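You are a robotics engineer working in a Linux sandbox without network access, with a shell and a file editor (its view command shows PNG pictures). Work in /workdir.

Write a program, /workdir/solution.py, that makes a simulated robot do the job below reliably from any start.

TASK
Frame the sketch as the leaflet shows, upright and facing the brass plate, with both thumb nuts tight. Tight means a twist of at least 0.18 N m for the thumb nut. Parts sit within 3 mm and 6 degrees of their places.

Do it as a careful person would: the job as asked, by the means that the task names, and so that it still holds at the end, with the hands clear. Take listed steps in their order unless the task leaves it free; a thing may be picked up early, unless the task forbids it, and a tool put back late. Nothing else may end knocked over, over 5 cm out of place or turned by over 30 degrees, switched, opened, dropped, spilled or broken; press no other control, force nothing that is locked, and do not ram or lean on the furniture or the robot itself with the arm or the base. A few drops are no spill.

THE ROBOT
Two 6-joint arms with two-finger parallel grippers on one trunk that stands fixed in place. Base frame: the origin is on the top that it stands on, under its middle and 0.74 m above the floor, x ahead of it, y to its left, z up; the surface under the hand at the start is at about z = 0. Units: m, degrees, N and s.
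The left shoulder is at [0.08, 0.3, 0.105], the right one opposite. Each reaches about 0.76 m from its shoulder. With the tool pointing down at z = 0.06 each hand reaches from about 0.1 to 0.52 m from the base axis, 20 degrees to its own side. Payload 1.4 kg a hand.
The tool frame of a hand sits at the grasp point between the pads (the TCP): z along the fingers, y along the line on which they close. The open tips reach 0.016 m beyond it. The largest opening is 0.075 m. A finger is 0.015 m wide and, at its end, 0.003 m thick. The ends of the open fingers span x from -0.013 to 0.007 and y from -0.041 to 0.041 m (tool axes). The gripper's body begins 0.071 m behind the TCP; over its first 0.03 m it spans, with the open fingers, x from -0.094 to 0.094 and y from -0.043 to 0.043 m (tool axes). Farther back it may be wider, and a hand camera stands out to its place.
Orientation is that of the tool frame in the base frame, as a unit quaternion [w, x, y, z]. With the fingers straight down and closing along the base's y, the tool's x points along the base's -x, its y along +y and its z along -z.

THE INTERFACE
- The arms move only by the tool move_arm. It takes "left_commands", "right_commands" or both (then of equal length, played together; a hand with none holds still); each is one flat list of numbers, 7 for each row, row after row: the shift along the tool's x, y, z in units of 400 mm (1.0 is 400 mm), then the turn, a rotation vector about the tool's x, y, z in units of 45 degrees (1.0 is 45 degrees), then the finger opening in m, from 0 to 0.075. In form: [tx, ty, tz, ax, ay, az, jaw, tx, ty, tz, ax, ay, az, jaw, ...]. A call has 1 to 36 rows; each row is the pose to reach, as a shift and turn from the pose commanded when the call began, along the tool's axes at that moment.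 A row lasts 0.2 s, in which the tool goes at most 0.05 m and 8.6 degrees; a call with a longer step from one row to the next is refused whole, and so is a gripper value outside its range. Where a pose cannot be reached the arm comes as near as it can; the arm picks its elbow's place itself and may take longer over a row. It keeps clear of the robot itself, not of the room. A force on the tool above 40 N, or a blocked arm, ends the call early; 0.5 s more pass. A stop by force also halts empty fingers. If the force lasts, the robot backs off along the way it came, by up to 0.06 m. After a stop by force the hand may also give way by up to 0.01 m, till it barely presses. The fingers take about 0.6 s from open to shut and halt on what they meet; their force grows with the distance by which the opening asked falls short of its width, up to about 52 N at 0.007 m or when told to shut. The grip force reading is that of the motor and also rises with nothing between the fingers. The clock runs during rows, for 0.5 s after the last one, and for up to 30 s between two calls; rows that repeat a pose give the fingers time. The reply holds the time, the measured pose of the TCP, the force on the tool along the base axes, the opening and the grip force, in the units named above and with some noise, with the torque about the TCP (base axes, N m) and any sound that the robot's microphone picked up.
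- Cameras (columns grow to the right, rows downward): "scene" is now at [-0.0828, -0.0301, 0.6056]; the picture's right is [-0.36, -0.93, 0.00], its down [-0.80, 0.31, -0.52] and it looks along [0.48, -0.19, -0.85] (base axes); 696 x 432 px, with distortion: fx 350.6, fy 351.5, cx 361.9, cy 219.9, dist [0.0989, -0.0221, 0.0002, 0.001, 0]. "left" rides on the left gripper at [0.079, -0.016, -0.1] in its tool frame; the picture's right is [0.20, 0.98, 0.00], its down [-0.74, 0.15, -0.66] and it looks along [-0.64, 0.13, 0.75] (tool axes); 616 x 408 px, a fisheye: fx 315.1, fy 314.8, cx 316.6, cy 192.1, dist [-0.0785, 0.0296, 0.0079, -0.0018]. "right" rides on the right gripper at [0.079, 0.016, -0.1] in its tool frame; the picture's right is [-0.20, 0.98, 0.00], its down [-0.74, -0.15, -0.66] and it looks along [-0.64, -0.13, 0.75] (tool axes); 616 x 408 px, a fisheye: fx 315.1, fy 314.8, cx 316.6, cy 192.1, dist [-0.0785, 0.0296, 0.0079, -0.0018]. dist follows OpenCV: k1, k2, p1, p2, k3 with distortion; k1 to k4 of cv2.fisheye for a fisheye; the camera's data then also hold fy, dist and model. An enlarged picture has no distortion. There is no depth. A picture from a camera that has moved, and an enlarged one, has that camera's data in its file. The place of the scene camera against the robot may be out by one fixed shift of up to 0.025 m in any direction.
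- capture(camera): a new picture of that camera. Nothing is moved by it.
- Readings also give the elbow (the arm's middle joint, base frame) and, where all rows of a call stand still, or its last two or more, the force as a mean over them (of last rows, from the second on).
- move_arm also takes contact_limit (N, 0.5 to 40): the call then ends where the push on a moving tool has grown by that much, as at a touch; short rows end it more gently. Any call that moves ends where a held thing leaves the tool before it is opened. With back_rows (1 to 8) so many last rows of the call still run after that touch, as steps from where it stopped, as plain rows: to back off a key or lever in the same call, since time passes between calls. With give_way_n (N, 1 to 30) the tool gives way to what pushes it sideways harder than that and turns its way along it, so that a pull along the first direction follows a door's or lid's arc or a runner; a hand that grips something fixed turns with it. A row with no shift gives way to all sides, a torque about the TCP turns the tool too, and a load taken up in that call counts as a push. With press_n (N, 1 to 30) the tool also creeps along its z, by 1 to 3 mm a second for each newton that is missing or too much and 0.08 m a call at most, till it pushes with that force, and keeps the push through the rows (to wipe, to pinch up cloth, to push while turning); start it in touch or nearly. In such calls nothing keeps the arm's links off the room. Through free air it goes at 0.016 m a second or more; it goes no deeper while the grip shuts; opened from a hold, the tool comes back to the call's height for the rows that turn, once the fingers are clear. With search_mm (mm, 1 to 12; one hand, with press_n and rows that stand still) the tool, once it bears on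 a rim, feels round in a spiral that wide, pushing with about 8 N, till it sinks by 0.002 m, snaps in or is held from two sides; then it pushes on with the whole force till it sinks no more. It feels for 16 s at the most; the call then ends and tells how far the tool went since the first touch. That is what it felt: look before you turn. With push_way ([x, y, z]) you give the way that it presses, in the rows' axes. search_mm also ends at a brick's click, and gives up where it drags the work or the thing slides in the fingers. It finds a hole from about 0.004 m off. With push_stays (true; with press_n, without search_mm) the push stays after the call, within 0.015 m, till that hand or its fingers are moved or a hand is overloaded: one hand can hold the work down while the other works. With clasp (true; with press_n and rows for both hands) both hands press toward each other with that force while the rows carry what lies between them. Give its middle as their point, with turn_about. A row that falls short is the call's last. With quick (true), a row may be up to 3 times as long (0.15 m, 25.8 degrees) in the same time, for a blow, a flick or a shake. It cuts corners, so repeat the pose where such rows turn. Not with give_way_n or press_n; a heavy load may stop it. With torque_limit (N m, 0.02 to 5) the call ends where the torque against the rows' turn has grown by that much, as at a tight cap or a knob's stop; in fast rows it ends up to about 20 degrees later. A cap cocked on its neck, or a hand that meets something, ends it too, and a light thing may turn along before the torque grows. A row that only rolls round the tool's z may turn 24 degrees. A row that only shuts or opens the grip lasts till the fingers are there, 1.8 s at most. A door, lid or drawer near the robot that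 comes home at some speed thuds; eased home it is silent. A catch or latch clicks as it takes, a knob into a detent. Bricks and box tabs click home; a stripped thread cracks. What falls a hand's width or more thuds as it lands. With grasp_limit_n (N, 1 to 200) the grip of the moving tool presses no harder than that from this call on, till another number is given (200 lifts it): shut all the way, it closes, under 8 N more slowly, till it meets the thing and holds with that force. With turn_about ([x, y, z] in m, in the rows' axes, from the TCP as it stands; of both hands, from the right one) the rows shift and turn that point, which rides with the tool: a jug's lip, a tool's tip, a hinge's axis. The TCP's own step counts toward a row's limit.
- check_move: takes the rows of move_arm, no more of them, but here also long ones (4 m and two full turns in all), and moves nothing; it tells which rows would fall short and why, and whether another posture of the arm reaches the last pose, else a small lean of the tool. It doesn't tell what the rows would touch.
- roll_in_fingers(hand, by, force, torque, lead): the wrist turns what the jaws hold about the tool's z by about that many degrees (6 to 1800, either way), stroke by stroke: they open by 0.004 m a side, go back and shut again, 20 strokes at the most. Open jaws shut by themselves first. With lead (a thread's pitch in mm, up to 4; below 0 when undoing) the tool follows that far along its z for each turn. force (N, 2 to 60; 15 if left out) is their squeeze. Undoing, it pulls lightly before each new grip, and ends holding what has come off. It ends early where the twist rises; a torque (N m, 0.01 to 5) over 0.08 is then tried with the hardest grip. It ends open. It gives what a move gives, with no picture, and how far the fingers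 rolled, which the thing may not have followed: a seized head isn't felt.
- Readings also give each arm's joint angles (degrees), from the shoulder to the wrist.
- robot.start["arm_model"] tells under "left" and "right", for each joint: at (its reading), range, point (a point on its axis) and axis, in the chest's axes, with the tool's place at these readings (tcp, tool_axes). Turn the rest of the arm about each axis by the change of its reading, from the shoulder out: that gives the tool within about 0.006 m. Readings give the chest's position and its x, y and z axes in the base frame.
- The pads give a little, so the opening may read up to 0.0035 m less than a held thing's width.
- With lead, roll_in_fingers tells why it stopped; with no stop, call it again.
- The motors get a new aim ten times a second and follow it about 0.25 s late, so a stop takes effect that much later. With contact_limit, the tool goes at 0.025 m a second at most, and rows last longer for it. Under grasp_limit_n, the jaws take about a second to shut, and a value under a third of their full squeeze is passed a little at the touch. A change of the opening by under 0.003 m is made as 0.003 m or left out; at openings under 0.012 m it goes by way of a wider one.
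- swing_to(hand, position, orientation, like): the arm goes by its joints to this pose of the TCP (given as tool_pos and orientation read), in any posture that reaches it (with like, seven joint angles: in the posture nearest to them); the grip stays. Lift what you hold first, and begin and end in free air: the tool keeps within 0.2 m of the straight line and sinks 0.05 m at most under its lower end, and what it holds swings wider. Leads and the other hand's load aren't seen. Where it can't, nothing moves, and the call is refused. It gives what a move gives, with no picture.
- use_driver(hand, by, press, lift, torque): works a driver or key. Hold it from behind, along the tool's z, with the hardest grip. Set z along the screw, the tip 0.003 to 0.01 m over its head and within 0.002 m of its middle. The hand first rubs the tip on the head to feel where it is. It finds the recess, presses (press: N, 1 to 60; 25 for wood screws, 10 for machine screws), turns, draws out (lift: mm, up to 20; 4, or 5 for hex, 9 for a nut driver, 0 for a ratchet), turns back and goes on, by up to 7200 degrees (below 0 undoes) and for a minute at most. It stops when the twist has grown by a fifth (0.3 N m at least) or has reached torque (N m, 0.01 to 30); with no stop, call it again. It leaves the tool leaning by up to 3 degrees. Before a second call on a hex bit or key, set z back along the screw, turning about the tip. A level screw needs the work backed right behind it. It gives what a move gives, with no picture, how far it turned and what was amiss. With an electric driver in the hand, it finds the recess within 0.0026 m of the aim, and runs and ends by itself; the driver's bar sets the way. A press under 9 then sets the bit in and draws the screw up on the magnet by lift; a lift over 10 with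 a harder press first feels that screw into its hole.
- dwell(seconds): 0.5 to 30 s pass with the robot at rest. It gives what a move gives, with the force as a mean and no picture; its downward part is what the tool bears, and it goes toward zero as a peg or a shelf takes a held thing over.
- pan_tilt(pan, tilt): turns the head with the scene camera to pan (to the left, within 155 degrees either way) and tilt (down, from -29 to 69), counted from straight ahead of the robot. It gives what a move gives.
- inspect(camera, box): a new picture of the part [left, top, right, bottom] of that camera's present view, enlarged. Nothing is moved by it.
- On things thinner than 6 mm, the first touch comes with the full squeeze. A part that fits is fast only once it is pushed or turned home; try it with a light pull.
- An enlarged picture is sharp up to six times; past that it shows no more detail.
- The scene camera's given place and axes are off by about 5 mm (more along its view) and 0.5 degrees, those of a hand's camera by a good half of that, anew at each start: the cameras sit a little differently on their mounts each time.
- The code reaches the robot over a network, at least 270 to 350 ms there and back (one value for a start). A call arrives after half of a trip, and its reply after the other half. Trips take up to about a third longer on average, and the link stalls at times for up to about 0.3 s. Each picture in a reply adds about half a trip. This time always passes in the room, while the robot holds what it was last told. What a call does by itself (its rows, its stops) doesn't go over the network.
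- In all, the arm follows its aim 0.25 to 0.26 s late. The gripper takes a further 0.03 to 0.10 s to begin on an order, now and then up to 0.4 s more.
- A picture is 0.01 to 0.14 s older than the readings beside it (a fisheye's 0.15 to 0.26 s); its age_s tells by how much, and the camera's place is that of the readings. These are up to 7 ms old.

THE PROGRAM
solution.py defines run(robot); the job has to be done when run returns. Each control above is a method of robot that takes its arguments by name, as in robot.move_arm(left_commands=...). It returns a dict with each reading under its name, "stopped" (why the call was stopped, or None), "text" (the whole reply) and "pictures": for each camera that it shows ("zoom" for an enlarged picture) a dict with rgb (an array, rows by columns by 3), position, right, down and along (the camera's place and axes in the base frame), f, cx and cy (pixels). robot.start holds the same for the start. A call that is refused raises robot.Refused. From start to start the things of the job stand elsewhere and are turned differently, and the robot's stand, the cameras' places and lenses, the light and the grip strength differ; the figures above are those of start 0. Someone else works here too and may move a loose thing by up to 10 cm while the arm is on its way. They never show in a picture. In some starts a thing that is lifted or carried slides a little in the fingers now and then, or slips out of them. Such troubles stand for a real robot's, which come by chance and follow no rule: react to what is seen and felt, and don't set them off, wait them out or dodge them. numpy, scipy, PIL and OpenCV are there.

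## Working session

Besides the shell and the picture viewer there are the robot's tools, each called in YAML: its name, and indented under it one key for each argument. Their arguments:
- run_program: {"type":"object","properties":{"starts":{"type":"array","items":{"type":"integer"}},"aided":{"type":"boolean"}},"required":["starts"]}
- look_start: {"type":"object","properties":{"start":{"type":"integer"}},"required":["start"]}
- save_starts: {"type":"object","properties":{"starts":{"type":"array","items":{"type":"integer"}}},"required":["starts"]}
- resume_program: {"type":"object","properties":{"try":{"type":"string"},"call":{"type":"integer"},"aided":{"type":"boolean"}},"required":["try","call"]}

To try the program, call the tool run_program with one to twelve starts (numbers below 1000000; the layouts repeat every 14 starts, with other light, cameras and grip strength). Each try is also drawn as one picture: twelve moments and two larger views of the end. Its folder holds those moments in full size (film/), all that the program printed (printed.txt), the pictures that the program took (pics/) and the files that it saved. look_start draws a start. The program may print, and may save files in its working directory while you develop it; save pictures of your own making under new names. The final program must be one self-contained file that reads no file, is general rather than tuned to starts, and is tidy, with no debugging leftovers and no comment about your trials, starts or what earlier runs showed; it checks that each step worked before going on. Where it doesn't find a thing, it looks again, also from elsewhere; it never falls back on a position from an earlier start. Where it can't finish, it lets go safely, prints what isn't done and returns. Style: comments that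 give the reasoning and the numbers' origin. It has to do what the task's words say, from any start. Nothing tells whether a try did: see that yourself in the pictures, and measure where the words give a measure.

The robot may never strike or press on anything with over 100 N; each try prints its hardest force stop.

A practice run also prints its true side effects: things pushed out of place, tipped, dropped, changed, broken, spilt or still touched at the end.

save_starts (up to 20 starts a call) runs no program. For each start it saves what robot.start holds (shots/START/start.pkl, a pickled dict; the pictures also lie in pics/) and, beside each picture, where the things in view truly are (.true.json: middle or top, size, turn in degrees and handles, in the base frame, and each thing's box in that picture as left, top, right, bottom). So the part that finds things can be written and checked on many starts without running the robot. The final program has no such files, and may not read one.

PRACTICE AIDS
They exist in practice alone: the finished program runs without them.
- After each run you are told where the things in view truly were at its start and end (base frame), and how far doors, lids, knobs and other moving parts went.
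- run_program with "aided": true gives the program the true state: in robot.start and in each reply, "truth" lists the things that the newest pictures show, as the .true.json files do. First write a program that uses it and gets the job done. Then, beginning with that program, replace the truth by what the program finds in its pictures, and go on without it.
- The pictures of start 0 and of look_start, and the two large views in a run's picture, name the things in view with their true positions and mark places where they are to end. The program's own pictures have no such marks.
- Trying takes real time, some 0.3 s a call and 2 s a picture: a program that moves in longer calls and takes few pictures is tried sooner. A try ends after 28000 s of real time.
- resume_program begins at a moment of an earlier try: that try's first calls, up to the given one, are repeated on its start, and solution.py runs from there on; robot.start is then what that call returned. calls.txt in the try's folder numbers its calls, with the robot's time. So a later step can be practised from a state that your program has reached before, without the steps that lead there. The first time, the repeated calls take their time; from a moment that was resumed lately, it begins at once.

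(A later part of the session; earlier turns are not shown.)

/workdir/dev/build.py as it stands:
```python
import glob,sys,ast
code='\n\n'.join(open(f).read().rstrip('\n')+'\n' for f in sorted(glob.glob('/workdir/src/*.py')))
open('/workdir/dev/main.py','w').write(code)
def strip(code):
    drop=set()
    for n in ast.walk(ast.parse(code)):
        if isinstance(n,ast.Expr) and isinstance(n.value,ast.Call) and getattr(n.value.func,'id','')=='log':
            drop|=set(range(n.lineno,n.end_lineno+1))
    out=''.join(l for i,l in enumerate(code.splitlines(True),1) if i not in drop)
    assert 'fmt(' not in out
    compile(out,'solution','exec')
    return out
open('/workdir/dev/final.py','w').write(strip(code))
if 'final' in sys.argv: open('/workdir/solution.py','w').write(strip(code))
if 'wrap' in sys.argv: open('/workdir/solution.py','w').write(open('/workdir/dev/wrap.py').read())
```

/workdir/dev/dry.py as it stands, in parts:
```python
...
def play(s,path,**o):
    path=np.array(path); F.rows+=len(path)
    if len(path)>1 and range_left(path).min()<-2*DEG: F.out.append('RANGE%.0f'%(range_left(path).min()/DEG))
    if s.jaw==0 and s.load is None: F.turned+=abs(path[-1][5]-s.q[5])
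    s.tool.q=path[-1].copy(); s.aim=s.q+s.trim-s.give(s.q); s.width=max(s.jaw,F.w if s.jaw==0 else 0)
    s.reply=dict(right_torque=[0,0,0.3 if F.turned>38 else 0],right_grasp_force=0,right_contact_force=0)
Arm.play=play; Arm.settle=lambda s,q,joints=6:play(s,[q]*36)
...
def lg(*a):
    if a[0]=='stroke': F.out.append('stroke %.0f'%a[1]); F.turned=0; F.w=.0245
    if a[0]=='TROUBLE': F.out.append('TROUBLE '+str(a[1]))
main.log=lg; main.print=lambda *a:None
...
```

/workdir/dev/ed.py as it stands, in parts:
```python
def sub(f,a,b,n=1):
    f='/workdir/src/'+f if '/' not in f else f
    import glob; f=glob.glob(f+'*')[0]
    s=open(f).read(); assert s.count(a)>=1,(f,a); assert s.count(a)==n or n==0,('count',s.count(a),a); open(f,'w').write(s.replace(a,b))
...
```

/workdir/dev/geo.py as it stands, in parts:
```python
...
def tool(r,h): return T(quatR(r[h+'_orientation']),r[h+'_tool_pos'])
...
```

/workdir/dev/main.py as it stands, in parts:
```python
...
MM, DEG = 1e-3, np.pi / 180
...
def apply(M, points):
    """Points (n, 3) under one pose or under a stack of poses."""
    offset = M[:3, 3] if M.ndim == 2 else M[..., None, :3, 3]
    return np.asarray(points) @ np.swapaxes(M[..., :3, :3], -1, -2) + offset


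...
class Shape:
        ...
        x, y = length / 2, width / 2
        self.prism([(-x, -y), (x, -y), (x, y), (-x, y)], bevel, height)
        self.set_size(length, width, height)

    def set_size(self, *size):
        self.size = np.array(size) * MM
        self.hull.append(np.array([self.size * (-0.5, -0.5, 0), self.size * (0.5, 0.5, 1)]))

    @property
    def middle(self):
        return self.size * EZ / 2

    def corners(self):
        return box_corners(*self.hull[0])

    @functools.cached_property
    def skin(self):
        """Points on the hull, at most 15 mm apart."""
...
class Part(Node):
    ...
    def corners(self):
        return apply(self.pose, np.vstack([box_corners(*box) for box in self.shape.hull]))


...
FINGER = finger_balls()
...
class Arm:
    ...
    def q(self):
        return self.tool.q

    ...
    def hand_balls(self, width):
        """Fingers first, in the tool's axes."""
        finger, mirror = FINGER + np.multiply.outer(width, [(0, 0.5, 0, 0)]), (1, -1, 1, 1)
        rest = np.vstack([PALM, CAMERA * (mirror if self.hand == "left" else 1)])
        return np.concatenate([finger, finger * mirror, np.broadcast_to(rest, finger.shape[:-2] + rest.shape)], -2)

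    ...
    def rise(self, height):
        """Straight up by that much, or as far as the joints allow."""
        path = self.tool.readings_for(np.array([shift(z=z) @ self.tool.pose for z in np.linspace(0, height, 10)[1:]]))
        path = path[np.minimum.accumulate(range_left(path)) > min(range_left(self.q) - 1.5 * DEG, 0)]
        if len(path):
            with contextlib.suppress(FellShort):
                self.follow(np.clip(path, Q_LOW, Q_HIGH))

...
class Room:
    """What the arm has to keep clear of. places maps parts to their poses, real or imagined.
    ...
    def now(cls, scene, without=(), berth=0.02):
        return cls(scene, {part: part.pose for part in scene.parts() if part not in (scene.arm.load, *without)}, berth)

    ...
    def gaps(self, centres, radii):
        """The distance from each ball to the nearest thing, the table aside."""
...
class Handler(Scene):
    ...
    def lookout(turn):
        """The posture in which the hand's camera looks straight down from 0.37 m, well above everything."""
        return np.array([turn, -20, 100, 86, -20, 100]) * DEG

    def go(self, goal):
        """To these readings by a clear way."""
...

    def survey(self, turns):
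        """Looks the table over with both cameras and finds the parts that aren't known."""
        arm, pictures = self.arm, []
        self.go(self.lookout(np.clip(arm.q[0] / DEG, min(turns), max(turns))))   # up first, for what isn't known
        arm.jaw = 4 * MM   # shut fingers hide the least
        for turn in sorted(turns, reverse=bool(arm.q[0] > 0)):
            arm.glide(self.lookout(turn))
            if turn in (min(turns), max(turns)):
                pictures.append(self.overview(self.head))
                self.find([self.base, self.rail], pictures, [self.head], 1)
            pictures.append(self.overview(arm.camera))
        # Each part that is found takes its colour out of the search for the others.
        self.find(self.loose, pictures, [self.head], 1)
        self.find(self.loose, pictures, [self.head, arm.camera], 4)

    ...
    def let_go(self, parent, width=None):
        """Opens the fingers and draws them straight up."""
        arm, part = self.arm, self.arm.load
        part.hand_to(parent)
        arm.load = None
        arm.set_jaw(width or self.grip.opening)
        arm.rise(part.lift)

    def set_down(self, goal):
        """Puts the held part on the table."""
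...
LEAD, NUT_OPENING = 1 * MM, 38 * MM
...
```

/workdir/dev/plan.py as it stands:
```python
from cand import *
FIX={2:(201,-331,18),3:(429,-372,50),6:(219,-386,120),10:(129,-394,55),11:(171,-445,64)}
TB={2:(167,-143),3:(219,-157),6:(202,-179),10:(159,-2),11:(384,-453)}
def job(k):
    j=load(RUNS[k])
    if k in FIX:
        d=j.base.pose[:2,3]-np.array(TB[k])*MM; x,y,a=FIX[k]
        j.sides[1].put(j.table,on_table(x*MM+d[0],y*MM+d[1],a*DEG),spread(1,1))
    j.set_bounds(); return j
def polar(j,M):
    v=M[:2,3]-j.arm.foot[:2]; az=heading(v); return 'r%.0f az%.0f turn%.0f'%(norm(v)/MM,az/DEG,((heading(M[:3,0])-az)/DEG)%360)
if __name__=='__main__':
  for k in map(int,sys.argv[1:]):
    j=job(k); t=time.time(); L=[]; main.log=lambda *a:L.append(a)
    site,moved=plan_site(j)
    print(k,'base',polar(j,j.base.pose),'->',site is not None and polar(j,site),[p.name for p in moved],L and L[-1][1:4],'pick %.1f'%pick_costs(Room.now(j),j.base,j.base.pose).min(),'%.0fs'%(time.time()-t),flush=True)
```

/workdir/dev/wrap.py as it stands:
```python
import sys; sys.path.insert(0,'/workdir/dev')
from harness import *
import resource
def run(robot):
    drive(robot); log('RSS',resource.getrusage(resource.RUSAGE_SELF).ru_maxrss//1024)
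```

```bash
cd /workdir && cat > solution.py <<'E'
import sys; sys.path.insert(0,'/workdir/dev')
from harness import *
def run(robot):
    s=robot.start
    print({k:v for k,v in s.items() if k.startswith('right') or k=='time_s'})
    r=robot.capture(camera='right'); print([t for t in r['truth'] if 'side' in t.get('name','') or 'base' in t.get('name','')])
E
cat src/60_scene*
```

```text
# ---------------------------------------------------------------- looking at the table

class Scene:
    """The robot, the parts, and the ways to find and measure them."""

    def __init__(self, robot):
        self.robot = robot
        belief = self.belief = Belief()
        self.table = Node(belief)
        self.arm, self.idle_arm = Arm(robot, belief, "right"), Arm(robot, belief, "left")
        data = robot.start["pictures"]["scene"]
        self.head = Camera("scene", data, self.table, given_pose(data), spread((12, 12, 16), 0.6))
        self.base = Part(belief, "base", base_shape(), BASE_GRIPS, lift=0.05, mass=0.5)
        self.rack = Part(belief, "rack", rack_shape())
        self.rail = Part(belief, "top rail", rail_shape(), RAIL_GRIPS)
        self.sides = [Part(belief, "side", side_shape(), SIDE_GRIPS, lift=0.045) for _ in range(2)]
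        self.nuts = [Part(belief, "thumb nut", nut_shape(), NUT_GRIPS) for _ in range(2)]
        self.sketch = Part(belief, "sketch", sheet_shape(None), sheet_grips(96, 82), lift=0.028)
        self.mount = Part(belief, "mount", sheet_shape(None, window=True), sheet_grips(96), lift=0.028)
        self.pane = Part(belief, "pane", sheet_shape(None), sheet_grips(96), lift=0.028)
        self.sheets = [self.sketch, self.mount, self.pane]
        self.loose = [self.base, self.rack, self.rail, *self.sides, *self.nuts]
        self.grip = None                     # on the part in the hand
        self.target = None                   # the part that is on its way into the frame, and its seat
        self.site = None                     # where the frame belongs, while it has made way for a dropped part
        self.setbacks = 0                    # in the step at hand
        self.bounds = np.array([0.44, 0.17])   # the x and y up to which the table holds nothing but the parts

    def parts(self):
        return [part for part in self.loose + self.sheets if part.found]

    def stance(self, part):
        """The pose that the closing fingers give the part. A sheet has 3 degrees of play either way in its slot:
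        cocked any more, it would take the rack along. A little forward spares the wrist."""
        if part.parent is not self.rack:
            return part.pose
        return part.pose @ spin(0, 1.5 * DEG - unstep(part.seen_from(self.rack))[3])

    def supports(self, part):
        """The low things that the part could fall onto."""
        return [other for other in (self.base, self.rack, self.rail, *self.nuts)
                if other is not part and other.parent is self.table and other.pose[2, 2] > 0.9]

    def floor(self, points, part):
        """The height of what the part would come to lie on at these points."""
        height = np.zeros(points.shape[:-1])
        for other in self.supports(part):
            inside = (abs(apply(inv(other.pose), points)[..., :2]) < other.shape.size[:2] / 2).all(-1)
            height = np.maximum(height, inside * other.shape.size[2])
        return height

    def bedded(self, part, M):
        """The ways in which the part would lie on or lean against what is under the pose M on the table.
        Its underside takes the lowest plane above those things; near an edge it may tip either way."""
        skin = apply(M, part.shape.skin)
        foot = skin[skin[:, 2] < 2 * MM]
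        middle, heights, planes = foot.mean(0), self.floor(foot, part), []
        for centre in 0.2 * np.r_[np.zeros((1, 3)), foot[[0, -1]] - middle] if heights.any() else ():
            plane = linprog(centre + EZ, middle - foot - EZ, -heights, bounds=(-0.8, 0.8)).x
            if all(norm(plane - other) > 0.1 for other in planes):
                planes.append(plane)
        return [pose(p=middle + z * EZ) @ spin(0, np.arctan(y)) @ spin(1, -np.arctan(x)) @ pose(p=-middle) @ M
                for x, y, z in planes]

    def perched(self, part):
        """Whether it has fallen onto another part."""
        flat = (apply(part.pose, part.shape.corners())[:, 2] < 4 * MM).sum() >= 4
        return part.parent is self.table and not flat and self.floor(apply(part.pose, part.shape.skin), part).any()

    # -- pictures

    def robot_balls(self):
        balls = [np.c_[arm.balls(arm.q, arm.width)] for arm in (self.arm, self.idle_arm)]
        return np.vstack(balls + [POLE])

    def balls_before(self, camera):
        """The robot's balls in the camera's axes, without those of the camera's own housing."""
        balls = self.robot_balls()
        balls[:, :3] = apply(inv(camera.pose), balls[:, :3])
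        return balls[norm(balls[:, :3]) > balls[:, 3] + 0.02]

    def cover(self, camera, part):
        """A test for what the robot and the other parts hide from the camera. The pane hides nothing."""
        balls = self.balls_before(camera) + (0, 0, 0, 1 * MM)
        others = [(camera.seen_from(other), other.shape.boxes) for other in self.parts()
                  if other not in (part, self.pane)]

        def hidden(points):
            covered = behind_balls(points, np.zeros(3), balls)
            for M, boxes in others:
                covered |= behind_boxes(apply(M, points), M[:3, 3], boxes)
            return covered
        return hidden

    def snap(self, camera):
        picture = Picture(self.robot.capture(camera=camera.name)["pictures"][camera.name], camera)
        if camera.table_colour is None:
            # Most of what lies ahead of the robot is bare table.
            spots = np.mgrid[0.05:0.4:0.01, -0.55:0.15:0.01, 0:1].reshape(3, -1).T
            M = inv(camera.pose)
            spots = spots[picture.shows(M, spots) & ~behind_balls(apply(M, spots), np.zeros(3), self.balls_before(camera))]
            u, v = picture.pixels(M, spots).astype(int).T
            camera.table_colour = np.median(picture.log[v, u], 0)
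        return picture

    def zoom(self, camera, points, border=6):
        """An enlarged picture of these points of the room, or None if they aren't in view."""
        if camera.table_colour is None:
            self.snap(camera)
        M, lens = inv(camera.pose), camera.lens
        points = points[lens.shows(M, points, border=0)]
        if len(points) == 0:
            return None
        uv = lens.pixels(M, points)
        middle, half = (uv.min(0) + uv.max(0)) / 2, np.maximum(np.ptp(uv, axis=0) / 2 + border, 30)
        box = np.r_[np.maximum(middle - half, 0), np.minimum(middle + half, lens.size)]
        return Picture(self.robot.inspect(camera=camera.name, box=box.astype(int).tolist())["pictures"]["zoom"], camera)

    def in_view(self, camera, part):
        """The part's edges that the camera should see, as points of the room, one a millimetre."""
        M = part.seen_from(camera)
        points = part.shape.edges_from(inv(M)[:3, 3])[:, :3]
        points = points[camera.lens.shows(M, points)]
        covered = behind_boxes(points, inv(M)[:3, 3], part.shape.boxes) | self.cover(camera, part)(apply(M, points))
        return apply(part.pose, points[~covered])

    def well_in_view(self, camera, part, share):
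        """That share of its edges is in view, or half a metre of them: the frame hides much of the base."""
        whole = len(Match.all_in_view(part.shape, part.seen_from(camera)))
        return len(self.in_view(camera, part)) > min(share * whole, 500)

    # -- measuring

    def measure(self, picture, part):
        """Takes the part's fit into the belief. True: it is there. False: it isn't. None: can't tell."""
        camera = picture.camera
        hidden, M, doubt = self.cover(camera, part), part.seen_from(camera), part.doubt(camera)
        match = best_match(picture, part.shape, M, doubt, hidden)
        if match is None:
            return None
        if match.quality < 0.7 and len(match.points) > 50:
            # A far better fit a little way off shows that the belief was too sure of itself.
            wider = best_match(picture, part.shape, M, doubt + np.diag(spread(2, 0.8) ** 2), hidden)
            if wider and wider.quality > max(match.quality + 0.15, 0.7):
                match = wider
                self.arm.tool.unsettle()
                part.slide(1, 0.7)
        if not match.convinces(hidden):
            return False
        # A short piece of edge fits in many places, so it counts only if it fits very well.
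        if match.quality > 0.5 + 8 / len(match.points):
            self.belief.update(part, camera, match.misfit)
        return True

    def look(self, camera, part, *others):
        """An enlarged picture of the part, in which the others are measured too."""
        points = self.in_view(camera, part)
        if len(points) < 25:
            return None
        doubt = np.sqrt(np.linalg.eigvalsh(part.doubt(camera)[:3, :3]).max())
        border = 6 + 2.5 * doubt * camera.lens.data["f"] / norm(points - camera.pose[:3, 3]).mean()
        picture = self.zoom(camera, points, border)
        for other in others:
            self.measure(picture, other)
        return self.measure(picture, part)

    # -- finding

    def overview(self, camera):
        """Known parts in the picture set the camera right."""
        picture = self.snap(camera)
        for part in (self.base, self.rack, self.rail):
            if part.parent is self.table and len(self.in_view(camera, part)) > 300:
                self.measure(picture, part)
        return Overview(picture, self.arm.q, self.balls_before(camera))

    def viewpoint(self, picture):
        """Where that picture was taken from, by what is known now."""
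        camera = picture.camera
        if camera is self.head:
            return camera.pose
        return self.arm.tool.frames(picture.q)[6] @ camera.seen_from(self.arm.tool)

    def candidates(self, part, pictures):
        """Poses on the table at which the part would cover pixels of its colour in all pictures."""
        cell, views = 4 * MM, []
        xs, ys = np.arange(-0.1, 0.56, cell), np.arange(-0.66, 0.3, cell)
        # The leaflet's drawings and the other work on the table have the parts' colours too.
        unlikely = np.add.outer(3 * np.maximum(xs - 0.44, 0), 2 * np.maximum(ys - 0.15, 0) + 3 * np.maximum(-0.56 - ys, 0))
        for picture in pictures:
            M, free = inv(self.viewpoint(picture)), picture.free.copy()
            for other in self.parts():
                # A dropped part shows against the base, but for its brass plate.
                for lo, hi in [BRASS_PLATE, *other.shape.hull[1:]] if other is self.base else other.shape.hull:
                    corners = apply(other.pose, box_corners(lo - 2 * MM, hi + 2 * MM))
                    if apply(M, corners)[:, 2].min() > 0.02:
                        cv2.fillConvexPoly(free, cv2.convexHull(picture.pixels(M, corners).astype(np.int32)), 0)
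            views.append((picture, M, free))
        found = []
        for toppled, rests in enumerate(part.shape.rests):
            length, width, height = np.ptp(apply(rests[0], part.shape.corners()), axis=0)
            seen, coloured = np.zeros((2, len(xs), len(ys)))
            for z in height * np.array([0.15, 0.5, 0.85]):
                grid = np.stack(np.meshgrid(xs, ys, z, indexing="ij"), -1)[:, :, 0]
                grid[..., 2] += self.floor(grid, part)
                for picture, M, free in views:
                    uv = picture.pixels(M, grid)
                    weight = picture.shows(M, grid) * picture.lookup(free, uv) / 3
                    seen += weight
                    coloured += weight * picture.lookup(picture.colours[part.shape.colour], uv)
            reach = np.arange(-34, 35) * cell
            scores, yaws = [], np.arange(0, 180, 6 if length > 0.05 else 45) * DEG

            def share(area):
                area = area / area.sum()
                return cv2.filter2D(coloured, -1, area) / (cv2.filter2D(seen, -1, area) + 0.5)

            for yaw in yaws:
                along = np.add.outer(reach * np.cos(yaw), reach * np.sin(yaw))
                across = np.add.outer(-reach * np.sin(yaw), reach * np.cos(yaw))
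                outside = np.maximum(abs(along) - length / 2, abs(across) - width / 2)
                # Only the rim counts, since sheets may hide the middle; a floor or a door goes on beyond it.
                scores.append(share(abs(outside + 0.007) < 0.007) - 0.6 * share(abs(outside - 0.014) < 0.008))
            score, turn = np.max(scores, 0) - unlikely - 0.1 * toppled, np.argmax(scores, 0)
            for _ in range(4):
                i, j = np.unravel_index(score.argmax(), score.shape)
                found.append((score[i, j], on_table(xs[i], ys[j], yaws[turn[i, j]]), rests))
                score[np.hypot.outer(xs - xs[i], ys - ys[j]) < max(0.03, 0.4 * length)] = 0
        return [f for f in sorted(found, key=lambda f: -f[0]) if f[0] > 0.15]

    def confirm(self, part, spot, rests, camera):
        """Fits the part to an enlarged picture of a candidate, in each way that it could lie there."""
        shape = part.shape
        small = shape.size[0] < 0.05
        slim = np.ptp(apply(rests[0], shape.corners()), axis=0)[0] < 0.05   # its outline doesn't tell its turn

        def suppose(M, raised):
            part.put(self.table, M)
            part.slide(6, 8 if slim else 4)
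            part.loosen(raised * spread((0, 0, 2), (4, 4, 0)), pose(M[:3, :3].T, shape.middle))

        def ways(M):
            return [*((raised, True) for raised in self.bedded(part, M)), (M, False)]

        suppose(*ways(spot @ rests[0])[0])
        if self.well_in_view(camera, part, 0.6):
            picture, hidden, tried = self.zoom(camera, part.corners(), 16), self.cover(camera, part), []
            for rest in rests:
                period = 360 / shape.turn_symmetry if abs(rest[2, 2]) > 0.5 else 360
                for way in itertools.chain(*(ways(spot @ spin(2, turn * DEG) @ rest)
                                             for turn in np.arange(0, period, 20 if slim else 180))):
                    suppose(*way)
                    match = best_match(picture, shape, part.seen_from(camera), part.doubt(camera), hidden)
                    # A nut's knurl and gleams offer edges everywhere.
                    merit = match.explained(0.55 if small else 0.4) * (1 + match.marks_seen()) if match else -np.inf
                    tried.append((merit, match, way))
            _, match, way = max(tried, key=lambda entry: entry[0])
            # The leaflet has drawings that fit a small part's edges, but not its colour all over.
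            if match and match.quality > 0.6 and match.convinces(hidden) and match.colour_share(hidden) > 0.7 * small:
                suppose(*way)
                self.belief.update(part, camera, match.misfit)
                return True
        return False
```

resume_program:
  try: "069_start208"
  call: 44
  aided: true

```text
start 208: the program ran to its end; ended at 136 s after 1 calls; force stops 0; side effects: none; picture: runs/071_start208/film.png
truly, at the start (base frame, m): frame base middle [0.201, -0.204, 0.073], turned -89.0 degrees; frame side middle [0.221, -0.051, 0.051], turned 113.0 degrees; frame side middle [0.108, -0.141, 0.051], turned -176.0 degrees; ball and cone sketch middle [0.377, -0.148, 0.053], turned -93.0 degrees; window mount middle [0.337, -0.147, 0.053], turned -93.0 degrees; acrylic pane middle [0.297, -0.145, 0.053], turned -93.0 degrees; top rail middle [0.168, 0.085, 0.007], turned 21.0 degrees; thumb nut middle [0.356, -0.273, 0.009], turned -49.0 degrees; thumb nut middle [0.26, -0.418, 0.009], turned 142.0 degrees; manikin chest middle [0.301, 0.26, 0.05], turned -90.0 degrees; manikin thigh middle [0.301, 0.375, 0.05], turned -90.0 degrees; manikin forearm middle [0.231, 0.297, 0.052], turned -90.0 degrees; manikin shin middle [0.238, 0.375, 0.05], turned -90.0 degrees; manikin forearm middle [0.231, 0.227, 0.052], turned -90.0 degrees; sheet rack middle [0.335, -0.147, 0.012], turned -93.0 degrees; peg board middle [0.233, 0.3, 0.021], turned -90.0 degrees
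truly, at the end (base frame, m): frame base middle [0.201, -0.204, 0.073], turned -89.0 degrees; frame side middle [0.214, -0.517, 0.051], turned -55.0 degrees; frame side middle [0.108, -0.141, 0.051], turned -176.0 degrees; ball and cone sketch middle [0.377, -0.148, 0.053], turned -93.0 degrees; window mount middle [0.337, -0.147, 0.053], turned -93.0 degrees; acrylic pane middle [0.297, -0.145, 0.053], turned -93.0 degrees; top rail middle [0.168, 0.085, 0.007], turned 21.0 degrees; thumb nut middle [0.356, -0.273, 0.009], turned -49.0 degrees; thumb nut middle [0.26, -0.418, 0.009], turned 142.0 degrees; manikin chest middle [0.301, 0.26, 0.05], turned -90.0 degrees; manikin thigh middle [0.301, 0.375, 0.05], turned -90.0 degrees; manikin forearm middle [0.231, 0.297, 0.052], turned -90.0 degrees; manikin shin middle [0.238, 0.375, 0.05], turned -90.0 degrees; manikin forearm middle [0.231, 0.227, 0.052], turned -90.0 degrees; peg board middle [0.233, 0.3, 0.021], turned -90.0 degrees; manikin leaflet middle [0.519, 0.49, 0.133], turned -90.0 degrees
{'time_s': 135.6, 'right_tool_pos': [0.2201, -0.5226, 0.1203], 'right_orientation': [0.228, 0.434, 0.865, -0.103], 'right_contact_force': [0.9, -1.2, -0.7], 'right_torque': [0.01, 0.02, 0.01], 'right_width': 0.0559, 'right_grasp_force': 0.0, 'right_joint angles': [-55.4, -16.7, 0.0, 121.8, 46.0, 87.8, -1.5], 'right_elbow': [0.0279, -0.2541, 0.358], "right joints allow a turn about the tool's z of": [130.0, -120.0]}
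[{'name': 'frame base', 'centre': [0.201, -0.204, 0.073], 'size': [0.21, 0.08, 0.145], 'yaw': -89.0, 'tilt': 0, 'foot_top_z': [0.0, 0.145]}, {'name': 'frame side', 'centre': [0.214, -0.517, 0.051], 'size': [0.024, 0.036, 0.102], 'yaw': -55.0, 'tilt': 0, 'foot_top_z': [0.0, 0.102]}, {'name': 'frame side', 'centre': [0.108, -0.141, 0.051], 'size': [0.024, 0.036, 0.102], 'yaw': -176.0, 'tilt': 0, 'foot_top_z': [0.0, 0.102]}]
```

```bash
cd /workdir && for s in 201 203 207 210; do echo == $s; grep -E "turned|STEP tight|TROUBLE|seated" runs/069_start$s/log.txt | awk '{gsub(/[\[\],]/,""); if ($3=="turned") { if ($5>5.3) printf "%s°:%s(%s)%s ", $4,$8,$11,($4==0? "t"$5"\n":"")} else print $0}' | cut -c1-330; done; cat dev/twx.py dev/twy.py
```

```text
== 201
170 483s seated True True  0.3 -0.1 -0.1  0.1  0.3 -0.1
227 570s seated True True -0.3 -0.1 -3.4 -1.6  0.4 -0.3
257 625s seated True True -0.2  0.1 -0.4  0.1 -0.4 -0.5
287 677s seated True True  0.5  0.9 -0.7 0.2 0.1 0. 
323 743s seated True True  0.2  0.4 -0.2 0.1 0.1 0.1
350 783s seated True True  0.9 -0.7 -0.1 -0.   0.4  0.1
435 834s STEP tightening it
-155°:-0.02(-0.2) 55°:-0.01(0.6) 10°:-0.02(10.0) 10°:0.01(9.3) 10°:0.02(8.2) 10°:-0.03(9.5) 10°:-0.03(9.4) 10°:0.0(9.4) 10°:-0.02(8.3) 10°:0.0(8.9) 10°:0.03(9.3) 10°:0.06(6.6) 0°:0.03(-0.5)t5.6
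 -155°:-0.03(-0.2) 10°:0.12(8.0) 10°:0.14(8.2) 10°:0.0(8.4) 10°:0.2(7.3) 10°:0.28(14.3) 10°:0.32(13.4) 10°:0.08(14.9) 10°:0.16(5.8) 10°:0.12(12.2) 10°:0.12(6.0) 10°:0.12(6.4) 10°:0.15(5.6) 10°:0.13(7.0) 10°:0.13(6.2) 10°:0.14(3.7) 5°:0.12(4.5) 0°:0.05(-0.5)t6.03
 -155°:0.01(-1.0) 10°:0.47(6.9) 0°:0.37(0.3)t6.46
 598 1079s seated True True -0.4  0.1  0.1  0.1 -0.1  0.1
678 1124s STEP tightening it
-160°:0.02(0.6) 150°:0.03(0.2) 10°:0.0(9.3) 0°:-0.01(-0.2)t5.33
 -160°:-0.01(-2.2) 10°:0.0(8.1) 10°:0.01(7.1) 10°:0.02(8.6) 10°:-0.01(8.1) 10°:-0.01(7.6) 10°:0.04(7.9) 10°:0.02(8.5) 10°:0.01(8.1) 10°:0.11(8.7) 10°:0.14(7.7) 10°:0.3(8.4) 10°:0.03(13.9) 10°:0.19(7.7) 10°:0.5(14.0) 0°:0.26(-0.2)t5.78
 814 1309s seated True True  0.1 -0.   0.7  0.  -0.1 -0.1
== 203
39 293s TROUBLE no clear way for the arm
161 499s seated True True  0.4 -0.3  0.5  0.  -0.2  0.2
245 566s seated True True  0.2 -0.2 -0.1 -0.1 -0.3  0.1
273 620s seated True True -0.5 -0.2  0.5  0.1 -0.2 -0.1
303 671s seated True True  0.4 -0.1 -0.3  0.2 -0.  -0. 
338 734s seated True True  0.3  0.6 -0.2  0.1  0.2 -0.1
384 819s seated True True  0.9 -0.4  0.4  0.1  0.  -0.2
510 908s STEP tightening it
-165°:-0.03(-0.6) 90°:0.04(-0.9) 10°:0.05(5.0) 10°:0.0(8.1) 10°:0.05(7.5) 10°:0.04(8.6) 10°:0.06(9.3) 10°:0.05(6.0) 10°:0.05(9.2) 5°:0.05(8.4) 0°:0.05(0.5)t5.5
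 -165°:-0.02(-0.9) 10°:0.08(7.2) 10°:0.04(9.6) 10°:0.14(7.6) 10°:0.16(7.8) 10°:0.03(14.8) 10°:0.24(6.7) 10°:0.39(13.5) 10°:0.5(13.6) 0°:0.34(0.6)t5.96
 646 1103s seated True True -0.2  0.1  0.5 -0.1 -0.1  0.1
731 1121s TROUBLE the thumb nut isn't where it was
796 1179s STEP tightening it
-170°:0.0(0.2) 30°:0.02(0.3) 10°:-0.03(8.5) 10°:0.0(6.6) 10°:0.02(8.6) 10°:0.06(9.1) 10°:-0.02(9.1) 10°:0.02(9.8) 10°:-0.06(9.9) 10°:-0.01(6.7) 10°:0.07(8.0) 10°:0.05(8.2) 10°:0.08(9.2) 10°:0.21(7.5) 10°:0.26(16.6) 10°:0.38(15.5) 0°:0.22(1.6)t5.67
 -170°:-0.03(-0.9) 10°:0.08(14.8) 10°:0.32(8.1) 0°:0.13(-0.3)t6.14
 931 1365s seated True None  0.  -0.1  0.   0.1 -0.1 -0.1
== 207
259 481s seated True True -0.2 -0.3  0.2 0.  0.2 0.4
325 540s seated True True  0.3 -0.4 -0.2 -0.  -0.2 -0.1
357 591s seated True True  0.3  0.4 -0.2 -0.1  0.1 -0. 
394 661s seated True True 0.7 0.4 0.4  0.2 -0.1  0.1
429 724s seated True True  0.3 -0.4  0.2 0.2 0.2 0.1
466 770s seated True True -0.5 -0.1  0.2  0.1  0.  -0.3
536 827s STEP tightening it
-170°:-0.04(-0.4) 30°:0.06(0.4) 10°:0.04(5.6) 10°:0.02(7.4) 10°:0.05(6.5) 10°:0.01(6.6) 10°:0.06(6.0) 10°:0.08(8.1) 10°:0.06(8.6) 10°:0.05(7.3) 10°:0.05(7.2) 10°:0.08(9.7) 10°:0.14(8.2) 10°:0.31(9.5) 10°:0.39(16.4) 0°:0.19(-2.2)t5.67
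 663 1025s seated True True 0.1 0.2 0.3 -0.2 -0.1 -0.2
714 1072s STEP tightening it
-170°:0.0(-0.8) 30°:-0.02(1.5) 10°:0.02(6.7) 10°:0.04(9.7) 10°:0.0(7.4) 10°:0.02(7.3) 10°:0.05(8.7) 10°:0.0(9.3) 10°:-0.03(8.8) 10°:0.03(9.7) 10°:0.08(8.0) 10°:0.12(9.4) 10°:0.11(8.4) 10°:0.12(8.3) 10°:0.22(7.2) 10°:0.36(15.5) 0°:0.15(0.2)t5.67
 -170°:-0.01(-0.8) 10°:0.07(15.3) 10°:0.39(8.0) 0°:0.16(-0.8)t6.14
 850 1262s seated True True 0.4 0.6 0.2 -0.  -0.   0.1
== 210
157 456s seated True True -0.1 -0.   0.1 -0.   0.2 -0.1
212 538s seated True True  0.1 -0.1  0.   0.  -0.2  0.2
249 597s seated True True 0.1 0.6 0.2 0.1 0.1 0. 
283 652s seated True True  0.8 -0.3  0.1  0.2  0.1 -0.1
317 711s seated True True 0.1 0.2 0.2  0.1 -0.1 -0.1
429 770s seated True True -0.4 -0.3  0.4 -0.  -0.  -0.3
467 807s STEP tightening it
-140°:0.0(-0.6) 110°:0.01(0.1) 10°:0.01(8.7) 10°:0.0(11.0) 10°:0.0(10.4) 0°:0.02(-0.5)t5.44
 -140°:0.01(0.5) 10°:-0.04(6.9) 10°:-0.02(7.1) 10°:0.01(7.9) 10°:0.06(8.4) 10°:0.05(6.4) 10°:0.03(7.4) 10°:0.1(8.8) 10°:0.16(8.9) 10°:0.33(17.4) 10°:0.39(17.5) 0°:0.28(1.0)t5.83
 617 1027s seated True True -0.2  0.2  0.3 -0.1 -0.1 -0.1
658 1075s STEP tightening it
-145°:0.02(-1.0) 40°:0.03(0.3) 10°:0.06(8.6) 10°:0.01(8.7) 10°:0.03(9.4) 10°:0.05(9.5) 10°:0.0(8.1) 10°:0.0(9.8) 10°:0.04(7.4) 10°:0.04(7.3) 10°:0.08(8.1) 10°:0.03(7.0) 5°:0.02(7.8) 0°:0.05(-0.7)t5.64
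 -145°:0.03(-0.6) 10°:0.12(9.1) 10°:0.23(8.3) 0°:0.14(0.4)t6.04
 803 1274s TROUBLE the thumb nut doesn't get tight
-70°:-0.01(-0.5) 10°:0.18(9.5) 10°:0.32(16.0) 10°:0.45(15.9) 0°:0.24(-0.2)t6.1
 825 1297s seated True True 0.1 0.2 0.5 -0.  -0.1 -0.1
"""dev only: logs the nut's true angle at each short step"""
from harness import *
_ta=Framer.turn_about
def ta(s,nut,start,stop,push=0.0,**o):
    r=_ta(s,nut,start,stop,push,**o)
    if push!=1 and start>=stop or nut.turns==0:
        if nut.turns>5.2 or nut.turns==0:
            t=s.robot.capture(camera='right').get('truth'); t=t['things'] if isinstance(t,dict) else t
            p=nut.pose[:3,3]; n=min([x for x in t if x['name']=='thumb nut'],key=lambda x:norm(np.array(x['centre'])-p),default=None)
            b=[x for x in t if x['name']=='frame base']
            log('TW',round((start-stop)/DEG),push,round(nut.turns,3),r,s.arm.reply['right_contact_force'][2],s.arm.width,n and n['yaw'],b and b[0]['yaw'],n and n['centre'][2],round(heading(s.arm.tool.pose[:3,1])/DEG,1))
    return r
Framer.turn_about=ta
import glob,sys
for d in sorted(glob.glob('/workdir/runs/%s_*'%sys.argv[1])):
    rows=[]
    def flush():
        if not rows: return
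        first=next((i for i,r in enumerate(rows) if r[3]>.15 and r[0]>0),len(rows)); rs=rows[max(first-3,0):]
        a0=rs[0][6]-rs[0][7]; b0=rs[0][7]; h0=rs[0][9]
        print(d[-8:],' '.join(('%d:%.2f(%d,b%d)'%((a0-(r[6]-r[7])+30)%360-30,r[3],r[4],(b0-r[7]+180)%360-180) if r[0]>0 else '|%d|'%((a0-(r[6]-r[7])+30)%360-30)) for r in rs)); rows.clear()
    for l in open(d+'/log.txt'):
        if ' TW ' in l:
            try: rows.append([float(x) for x in l.split(' TW ')[1].split()])
            except ValueError: pass
        if 'STEP' in l or 'DONE' in l: flush()
    flush()
```

```bash
cd /workdir && cp -r src dev/src_bak_ctx5 && cat dev/ed.py && grep -n "\.jaw\b" src/*.py | grep -v "^src/50"
```

```text
def sub(f,a,b,n=1):
    f='/workdir/src/'+f if '/' not in f else f
    import glob; f=glob.glob(f+'*')[0]
    s=open(f).read(); assert s.count(a)>=1,(f,a); assert s.count(a)==n or n==0,('count',s.count(a),a); open(f,'w').write(s.replace(a,b))
def cut(f,a,b,new):
    """replace from start of a up to (not incl.) b; b=None -> end"""
    import glob; f=glob.glob('/workdir/src/'+f+'*')[0]
    s=open(f).read(); i=s.index(a); k=len(s) if b is None else s.index(b,i+1); open(f,'w').write(s[:i]+new+s[k:])
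src/80_handling.py:23:        way = Room.now(self, berth=0).route(arm.q, goal, arm.jaw if arm.load is None else arm.width, arm.load, held)
src/80_handling.py:39:        arm.jaw = 4 * MM   # shut fingers hide the least
src/80_handling.py:123:        for i in order[room.clearance(q[order], arm.jaw) > 0.025] if len(order) else ():
src/80_handling.py:126:            if not blocked and not behind_balls(middle[None], eyes[i], np.c_[arm.balls(q[i], arm.jaw)][-8:])[0]:
src/80_handling.py:156:        arm.jaw = opening or grip.opening
src/90_job.py:216:        arm.jaw, angle, twists, stood = NUT_OPENING, (first + last) / 2, [0.0], base.pose
src/90_job.py:279:        arm.set_jaw(max(arm.jaw, arm.width + 5 * MM))
```

```bash
cd /workdir && python - <<'E'
import sys; sys.path.insert(0,'dev')
from ed import *
sub('50','''    @property
    def foot(self):''','''    def fingers(self, width):
        """The centres and radii of the fingers' balls where the hand is now."""
        balls = self.hand_balls(width)[..., :2 * len(FINGER), :]
        return apply(self.tool.pose, balls[..., :3]), balls[..., 3]

    @property
    def foot(self):''')
sub('80','''    def survey(self, turns):
        """Looks the table over with both cameras and finds the parts that aren't known."""
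        arm, pictures = self.arm, []
        self.go(self.lookout(np.clip(arm.q[0] / DEG, min(turns), max(turns))))   # up first, for what isn't known
''','''    def go_up(self):
        self.go(self.lookout(np.clip(self.arm.q[0] / DEG, min(self.LOOKOUT_TURNS), max(self.LOOKOUT_TURNS))))

    def choose_opening(self, width):
        """The fingers go to it as the next move begins, so they first leave what they would catch on the way."""
        arm = self.arm
        swept = arm.fingers(np.linspace(arm.width, width, 6))
        log("opening", arm.width, width, Room.now(self, berth=0).gaps(*swept).min() / MM)
        if abs(width - arm.jaw) > 1 * MM and Room.now(self, berth=0).gaps(*swept).min() < 7 * MM:
            self.go_up()
        arm.jaw = width

    def survey(self, turns):
        """Looks the table over with both cameras and finds the parts that aren't known."""
        arm, pictures = self.arm, []
        self.go_up()   # above what isn't known
''')
sub('80','''        arm.jaw = opening or grip.opening
''','''        self.choose_opening(opening or grip.opening)
''')
sub('80','''        """Opens the fingers and draws them straight up."""
''','''        """Opens the fingers and draws them straight up, until their tips are a centimetre above the part."""
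''')
sub('80','''        arm.rise(part.lift)

    def set_down''','''        centres, radii = arm.fingers(arm.width)
        arm.rise(max(part.lift, part.corners()[:, 2].max() + 0.01 - (centres[:, 2] - radii).min()))

    def set_down''')
sub('90','''        arm.jaw, angle, twists, stood = NUT_OPENING, (first + last) / 2, [0.0], base.pose
''','''        angle, twists, stood = (first + last) / 2, [0.0], base.pose
        self.choose_opening(NUT_OPENING)
''')
E
grep -n "def apply" -A4 src/10*; python dev/build.py wrap; python dev/lint.py; dev/dryall | cut -c1-420
```

```text
37:def apply(M, points):
38-    """Points (n, 3) under one pose or under a stack of poses."""
39-    offset = M[:3, 3] if M.ndim == 2 else M[..., None, :3, 3]
40-    return np.asarray(points) @ np.swapaxes(M[..., :3, :3], -1, -2) + offset
41-
0 [side c7.4 l0, down r305 az-24 turn330 up1, base c1.6 l0, down r290 az54 turn204 up1] [side c0.9 l28] [side c1.7 l0, down r270 az-48 turn210 up1, side c0.6 l-35] [sketch c1.7 l-28] [mount c1.7 l-28] [pane c0.2 l-28] [rail c2.5 l-20] [nut c2.6 l15 v31] [tightening it: stroke 130, TROUBLE the thumb nut doesn't get tight, stroke 140, TROUBLE the thumb nut doesn't get tight, stroke 150, TROUBLE the thumb nut doesn't ge
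1 [] [side c1.0 l28] [side c3.0 l7, down r270 az0 turn270 up1, side c0.6 l0] [sketch c2.6 l-35] [mount c2.5 l-35] [pane c1.0 l-35] [rail c3.0 l-10] [nut c2.6 l15 v10] [tightening it: stroke 170, TROUBLE the thumb nut doesn't get tight, stroke 170, TROUBLE the thumb nut doesn't get tight, stroke 170, TROUBLE the thumb nut doesn't get tight !!!too many setbacks] rows 10323 22s
2 [nut c3.8 l15, down r410 az80 turn0 up1, base c1.6 l-0, down r290 az66 turn156 up1] [side c1.7 l0, down r305 az-8 turn330 up1, side c0.9 l28] [side c2.6 l-0, down r270 az-8 turn180 up1, side c0.5 l-35 v11] [sketch c1.7 l-28] [mount c1.6 l-28] [pane c0.2 l-28] [rail c3.1 l-10, down r270 az-32 turn210 up1, rail c2.1 l-30] [nut c2.6 l15] [tightening it: stroke 150, TROUBLE the thumb nut doesn't get tight, stroke 160, 
3 [base c5.1 l0, down r290 az72 turn168 up1] [side c1.0 l28] [side c2.7 l-0, down r270 az-56 turn180 up1, side c0.0 l-28] [sketch c5.0 l-21] [mount c3.3 l-21] [pane c1.0 l-21] [rail c1.9 l10] [nut c2.6 l15] [tightening it: stroke 150, TROUBLE the thumb nut doesn't get tight, stroke 160, TROUBLE the thumb nut doesn't get tight, stroke 165, TROUBLE the thumb nut doesn't get tight !!!too many setbacks] rows 8747 23s
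4 [base c1.6 l0, down r290 az66 turn204 up1] [side c2.7 l0, down r270 az24 turn330 up1, side c0.9 l28] [side c5.3 l14, down r270 az-64 turn270 up1, side c1.9 l-28] [sketch c4.7 l-21] [mount c4.4 l-21] [pane c3.5 l-21] [rail c0.9 l-10] [nut c2.6 l15 v19] [tightening it: stroke 150, TROUBLE the thumb nut doesn't get tight, stroke 160, TROUBLE the thumb nut doesn't get tight, stroke 170, TROUBLE the thumb nut doesn't ge
5 [rail c5.3 l-10, down r235 az-48 turn270 up1, base c3.0 l-0, down r305 az66 turn156 up1] [side c2.3 l-0, down r270 az-0 turn60 up1, side c1.0 l28] [side c1.8 l0, down r270 az0 turn240 up1, side c0.4 l-28 v27] [sketch c1.7 l-28] [mount c1.7 l-28] [pane c0.2 l-28] [rail c0.9 l-10] [nut c4.1 l25] [tightening it: stroke 140, TROUBLE the thumb nut doesn't get tight, stroke 150, TROUBLE the thumb nut doesn't get tight, s
6 [rail c5.0 l-20, down r270 az-48 turn240 up1, base c3.9 l0, down r290 az60 turn204 up1] [side c1.3 l28] [side c1.7 l-35] [sketch c1.8 l-28] [mount c1.7 l-28] [pane c0.2 l-28] [rail c1.4 l-20] [nut c4.2 l25 v0] [tightening it: stroke 130, TROUBLE the thumb nut doesn't get tight, stroke 140, TROUBLE the thumb nut doesn't get tight, stroke 145, TROUBLE the thumb nut doesn't get tight !!!too many setbacks] rows 10974 2
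7 [base c1.0 l0, down r305 az72 turn204 up1] [side c0.8 l28] [side c0.2 l-28] [sketch c1.6 l-28] [mount c1.6 l-28] [pane c0.1 l-28] [rail c5.1 l40] [nut c2.6 l15 v0] [tightening it: stroke 150, TROUBLE the thumb nut doesn't get tight, stroke 160, TROUBLE the thumb nut doesn't get tight, stroke 170, TROUBLE the thumb nut doesn't get tight !!!too many setbacks] rows 10620 30s
8 [base c1.7 l-0, down r275 az66 turn156 up1] [side c0.8 l28] [side c1.6 l-0, down r305 az-16 turn180 up1, side c0.5 l-35 v28] [sketch c1.7 l-28] [mount c1.7 l-28] [pane c0.2 l-28] [rail c2.9 l-30] [nut c2.6 l15] [tightening it: stroke 170, TROUBLE the thumb nut doesn't get tight, stroke 170, TROUBLE the thumb nut doesn't get tight, stroke 170, TROUBLE the thumb nut doesn't get tight !!!too many setbacks] rows 10666 
9 [side c2.6 l0, down r340 az-32 turn210 up1, base c4.4 l0, down r305 az66 turn168 up1] [side c2.4 l-0, down r270 az-48 turn60 up1, side c1.0 l28] [side c0.1 l-28] [sketch c3.9 l-28] [mount c2.5 l-28] [pane c0.4 l-28] [rail c0.9 l10] [nut c2.6 l15] [tightening it: stroke 130, TROUBLE the thumb nut doesn't get tight, stroke 140, TROUBLE the thumb nut doesn't get tight, stroke 150, TROUBLE the thumb nut doesn't get tig
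10 [] [side c1.6 l28] [side c7.6 l-0, down r270 az-56 turn270 up1, side c0.8 l0] [sketch c4.0 l-28] [mount c2.7 l-28] [pane c0.9 l-28] [rail c1.4 l20] [nut c2.8 l15 v16] [tightening it: stroke 135, TROUBLE the thumb nut doesn't get tight, stroke 150, TROUBLE the thumb nut doesn't get tight, stroke 150, TROUBLE the thumb nut doesn't get tight !!!too many setbacks] rows 10561 23s
11 [rail c4.6 l10, down r270 az72 turn330 up1, base c1.5 l0, down r290 az42 turn204 up1] [side c1.8 l-28, down r270 az-24 turn270 up1, side c1.1 l28] [side c0.3 l-28] [sketch c1.8 l-28] [mount c1.8 l-28] [pane c0.3 l-28] [rail c0.9 l10] [nut c2.5 l15] [tightening it: stroke 170, TROUBLE the thumb nut doesn't get tight, stroke 170, TROUBLE the thumb nut doesn't get tight, stroke 170, TROUBLE the thumb nut doesn't get 
12 [side c1.8 l28, down r270 az-56 turn0 up1, base c1.5 l0, down r260 az54 turn216 up1] [side c0.9 l28] [side c3.6 l-21, down r270 az-56 turn270 up1, side c1.6 l0] [sketch c2.0 l-28] [mount c1.9 l-28] [pane c0.4 l-28] [rail c1.1 l-10] [nut c2.6 l15 v8] [tightening it: stroke 170, TROUBLE the thumb nut doesn't get tight, stroke 170, TROUBLE the thumb nut doesn't get tight, stroke 170, TROUBLE the thumb nut doesn't get
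13 [base c1.6 l0, down r290 az60 turn204 up1] [side c0.9 l28] [side c1.5 l0, down r305 az-16 turn210 up1, side c0.5 l-28] [sketch c1.8 l-28] [mount c1.8 l-28] [pane c0.3 l-28] [rail c1.0 l-10] [nut c2.6 l15 v23] [tightening it: stroke 160, TROUBLE the thumb nut doesn't get tight, stroke 170, TROUBLE the thumb nut doesn't get tight, stroke 170, TROUBLE the thumb nut doesn't get tight !!!too many setbacks] rows 10599 2
```

```bash
cd /workdir && sed -i 's/0.3 if F.turned>38/0.4 if F.turned>38/' dev/dry.py && sed -i "s/^    if a\[0\]=='TROUBLE'/    if a[0]=='opening' and abs(a[1]-a[2])>.001 and a[3]<12: F.out.append('GAP%.0f'%a[3])\n&/" dev/dry.py && dev/dryall | sed -E 's/ c[0-9.]+ l-?[0-9]+//g; s/down r[0-9]+ az-?[0-9]+ turn[0-9]+ up1/dn/g' | cut -c1-300
```

```text
0 [side, dn, base, dn] [side, GAP8] [side, GAP10, dn, side] [sketch, GAP8] [mount] [pane] [rail] [nut v31] [stroke 130] [nut v0] [stroke 150] rows 4118 30s
1 [] [side] [side, dn, side, GAP10] [sketch, GAP9] [mount] [pane] [rail] [nut v10] [stroke 170] [nut v2] [stroke 170] rows 3631 23s
2 [nut, dn, base, dn] [side, GAP8, dn, side] [side, GAP10, dn, side v11] [sketch, GAP8] [mount] [pane] [rail, dn, rail] [nut] [stroke 150] [nut v0] [stroke 170] rows 4348 37s
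3 [base, dn] [side, GAP8] [side, GAP10, dn, side] [sketch, GAP8] [mount] [pane] [rail] [nut] [stroke 150] [nut v0] [stroke 170] rows 3910 31s
4 [base, dn] [side, dn, side] [side, dn, side] [sketch, GAP8] [mount] [pane] [rail] [nut v19] [stroke 150] [nut v0] [stroke 170] rows 4162 32s
5 [rail, dn, base, dn] [side, GAP12, dn, side] [side, GAP10, dn, side v27] [sketch, GAP8] [mount] [pane] [rail] [nut] [stroke 140] [nut, dn, nut v12] [stroke 170] rows 4387 37s
6 [rail, dn, base, dn] [side, GAP11] [side] [sketch, GAP8] [mount] [pane] [rail] [nut v0] [stroke 130] [nut, GAP11 v0] [stroke 150] rows 4114 26s
7 [base, dn] [side, GAP8] [side] [sketch, GAP8] [mount] [pane] [rail] [nut v0] [stroke 150] [nut v0] [stroke 170] rows 3778 28s
8 [base, dn] [side] [side, GAP9, dn, side v28] [sketch, GAP8] [mount] [pane] [rail] [nut] [stroke 170] [nut v0] [stroke 170] rows 3825 26s
9 [side, dn, base, GAP10, dn] [side, GAP8, dn, side] [side] [sketch, GAP8] [mount] [pane] [rail] [nut] [stroke 130] [nut, GAP12 v4] [stroke 165] rows 4216 43s
10 [] [side, GAP-7] [side, dn, side, GAP10] [sketch, GAP9] [mount] [pane] [rail] [nut v16] [stroke 135] [nut v0] [stroke 170] rows 3897 26s
11 [rail, dn, base, dn] [side, dn, side] [side] [sketch, GAP8] [mount] [pane] [rail] [nut] [stroke 170] [nut v15] [stroke 170] rows 4035 38s
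12 [side, dn, base, GAP8, dn] [side] [side, dn, side, GAP9] [sketch, GAP9] [mount] [pane] [rail] [nut v8] [stroke 170] [nut v0] [stroke 160] rows 3997 19s
13 [base, dn] [side, GAP8] [side, GAP10, dn, side] [sketch, GAP8] [mount] [pane] [rail] [nut v23] [stroke 160] [nut v0] [stroke 170] rows 3757 20s
```

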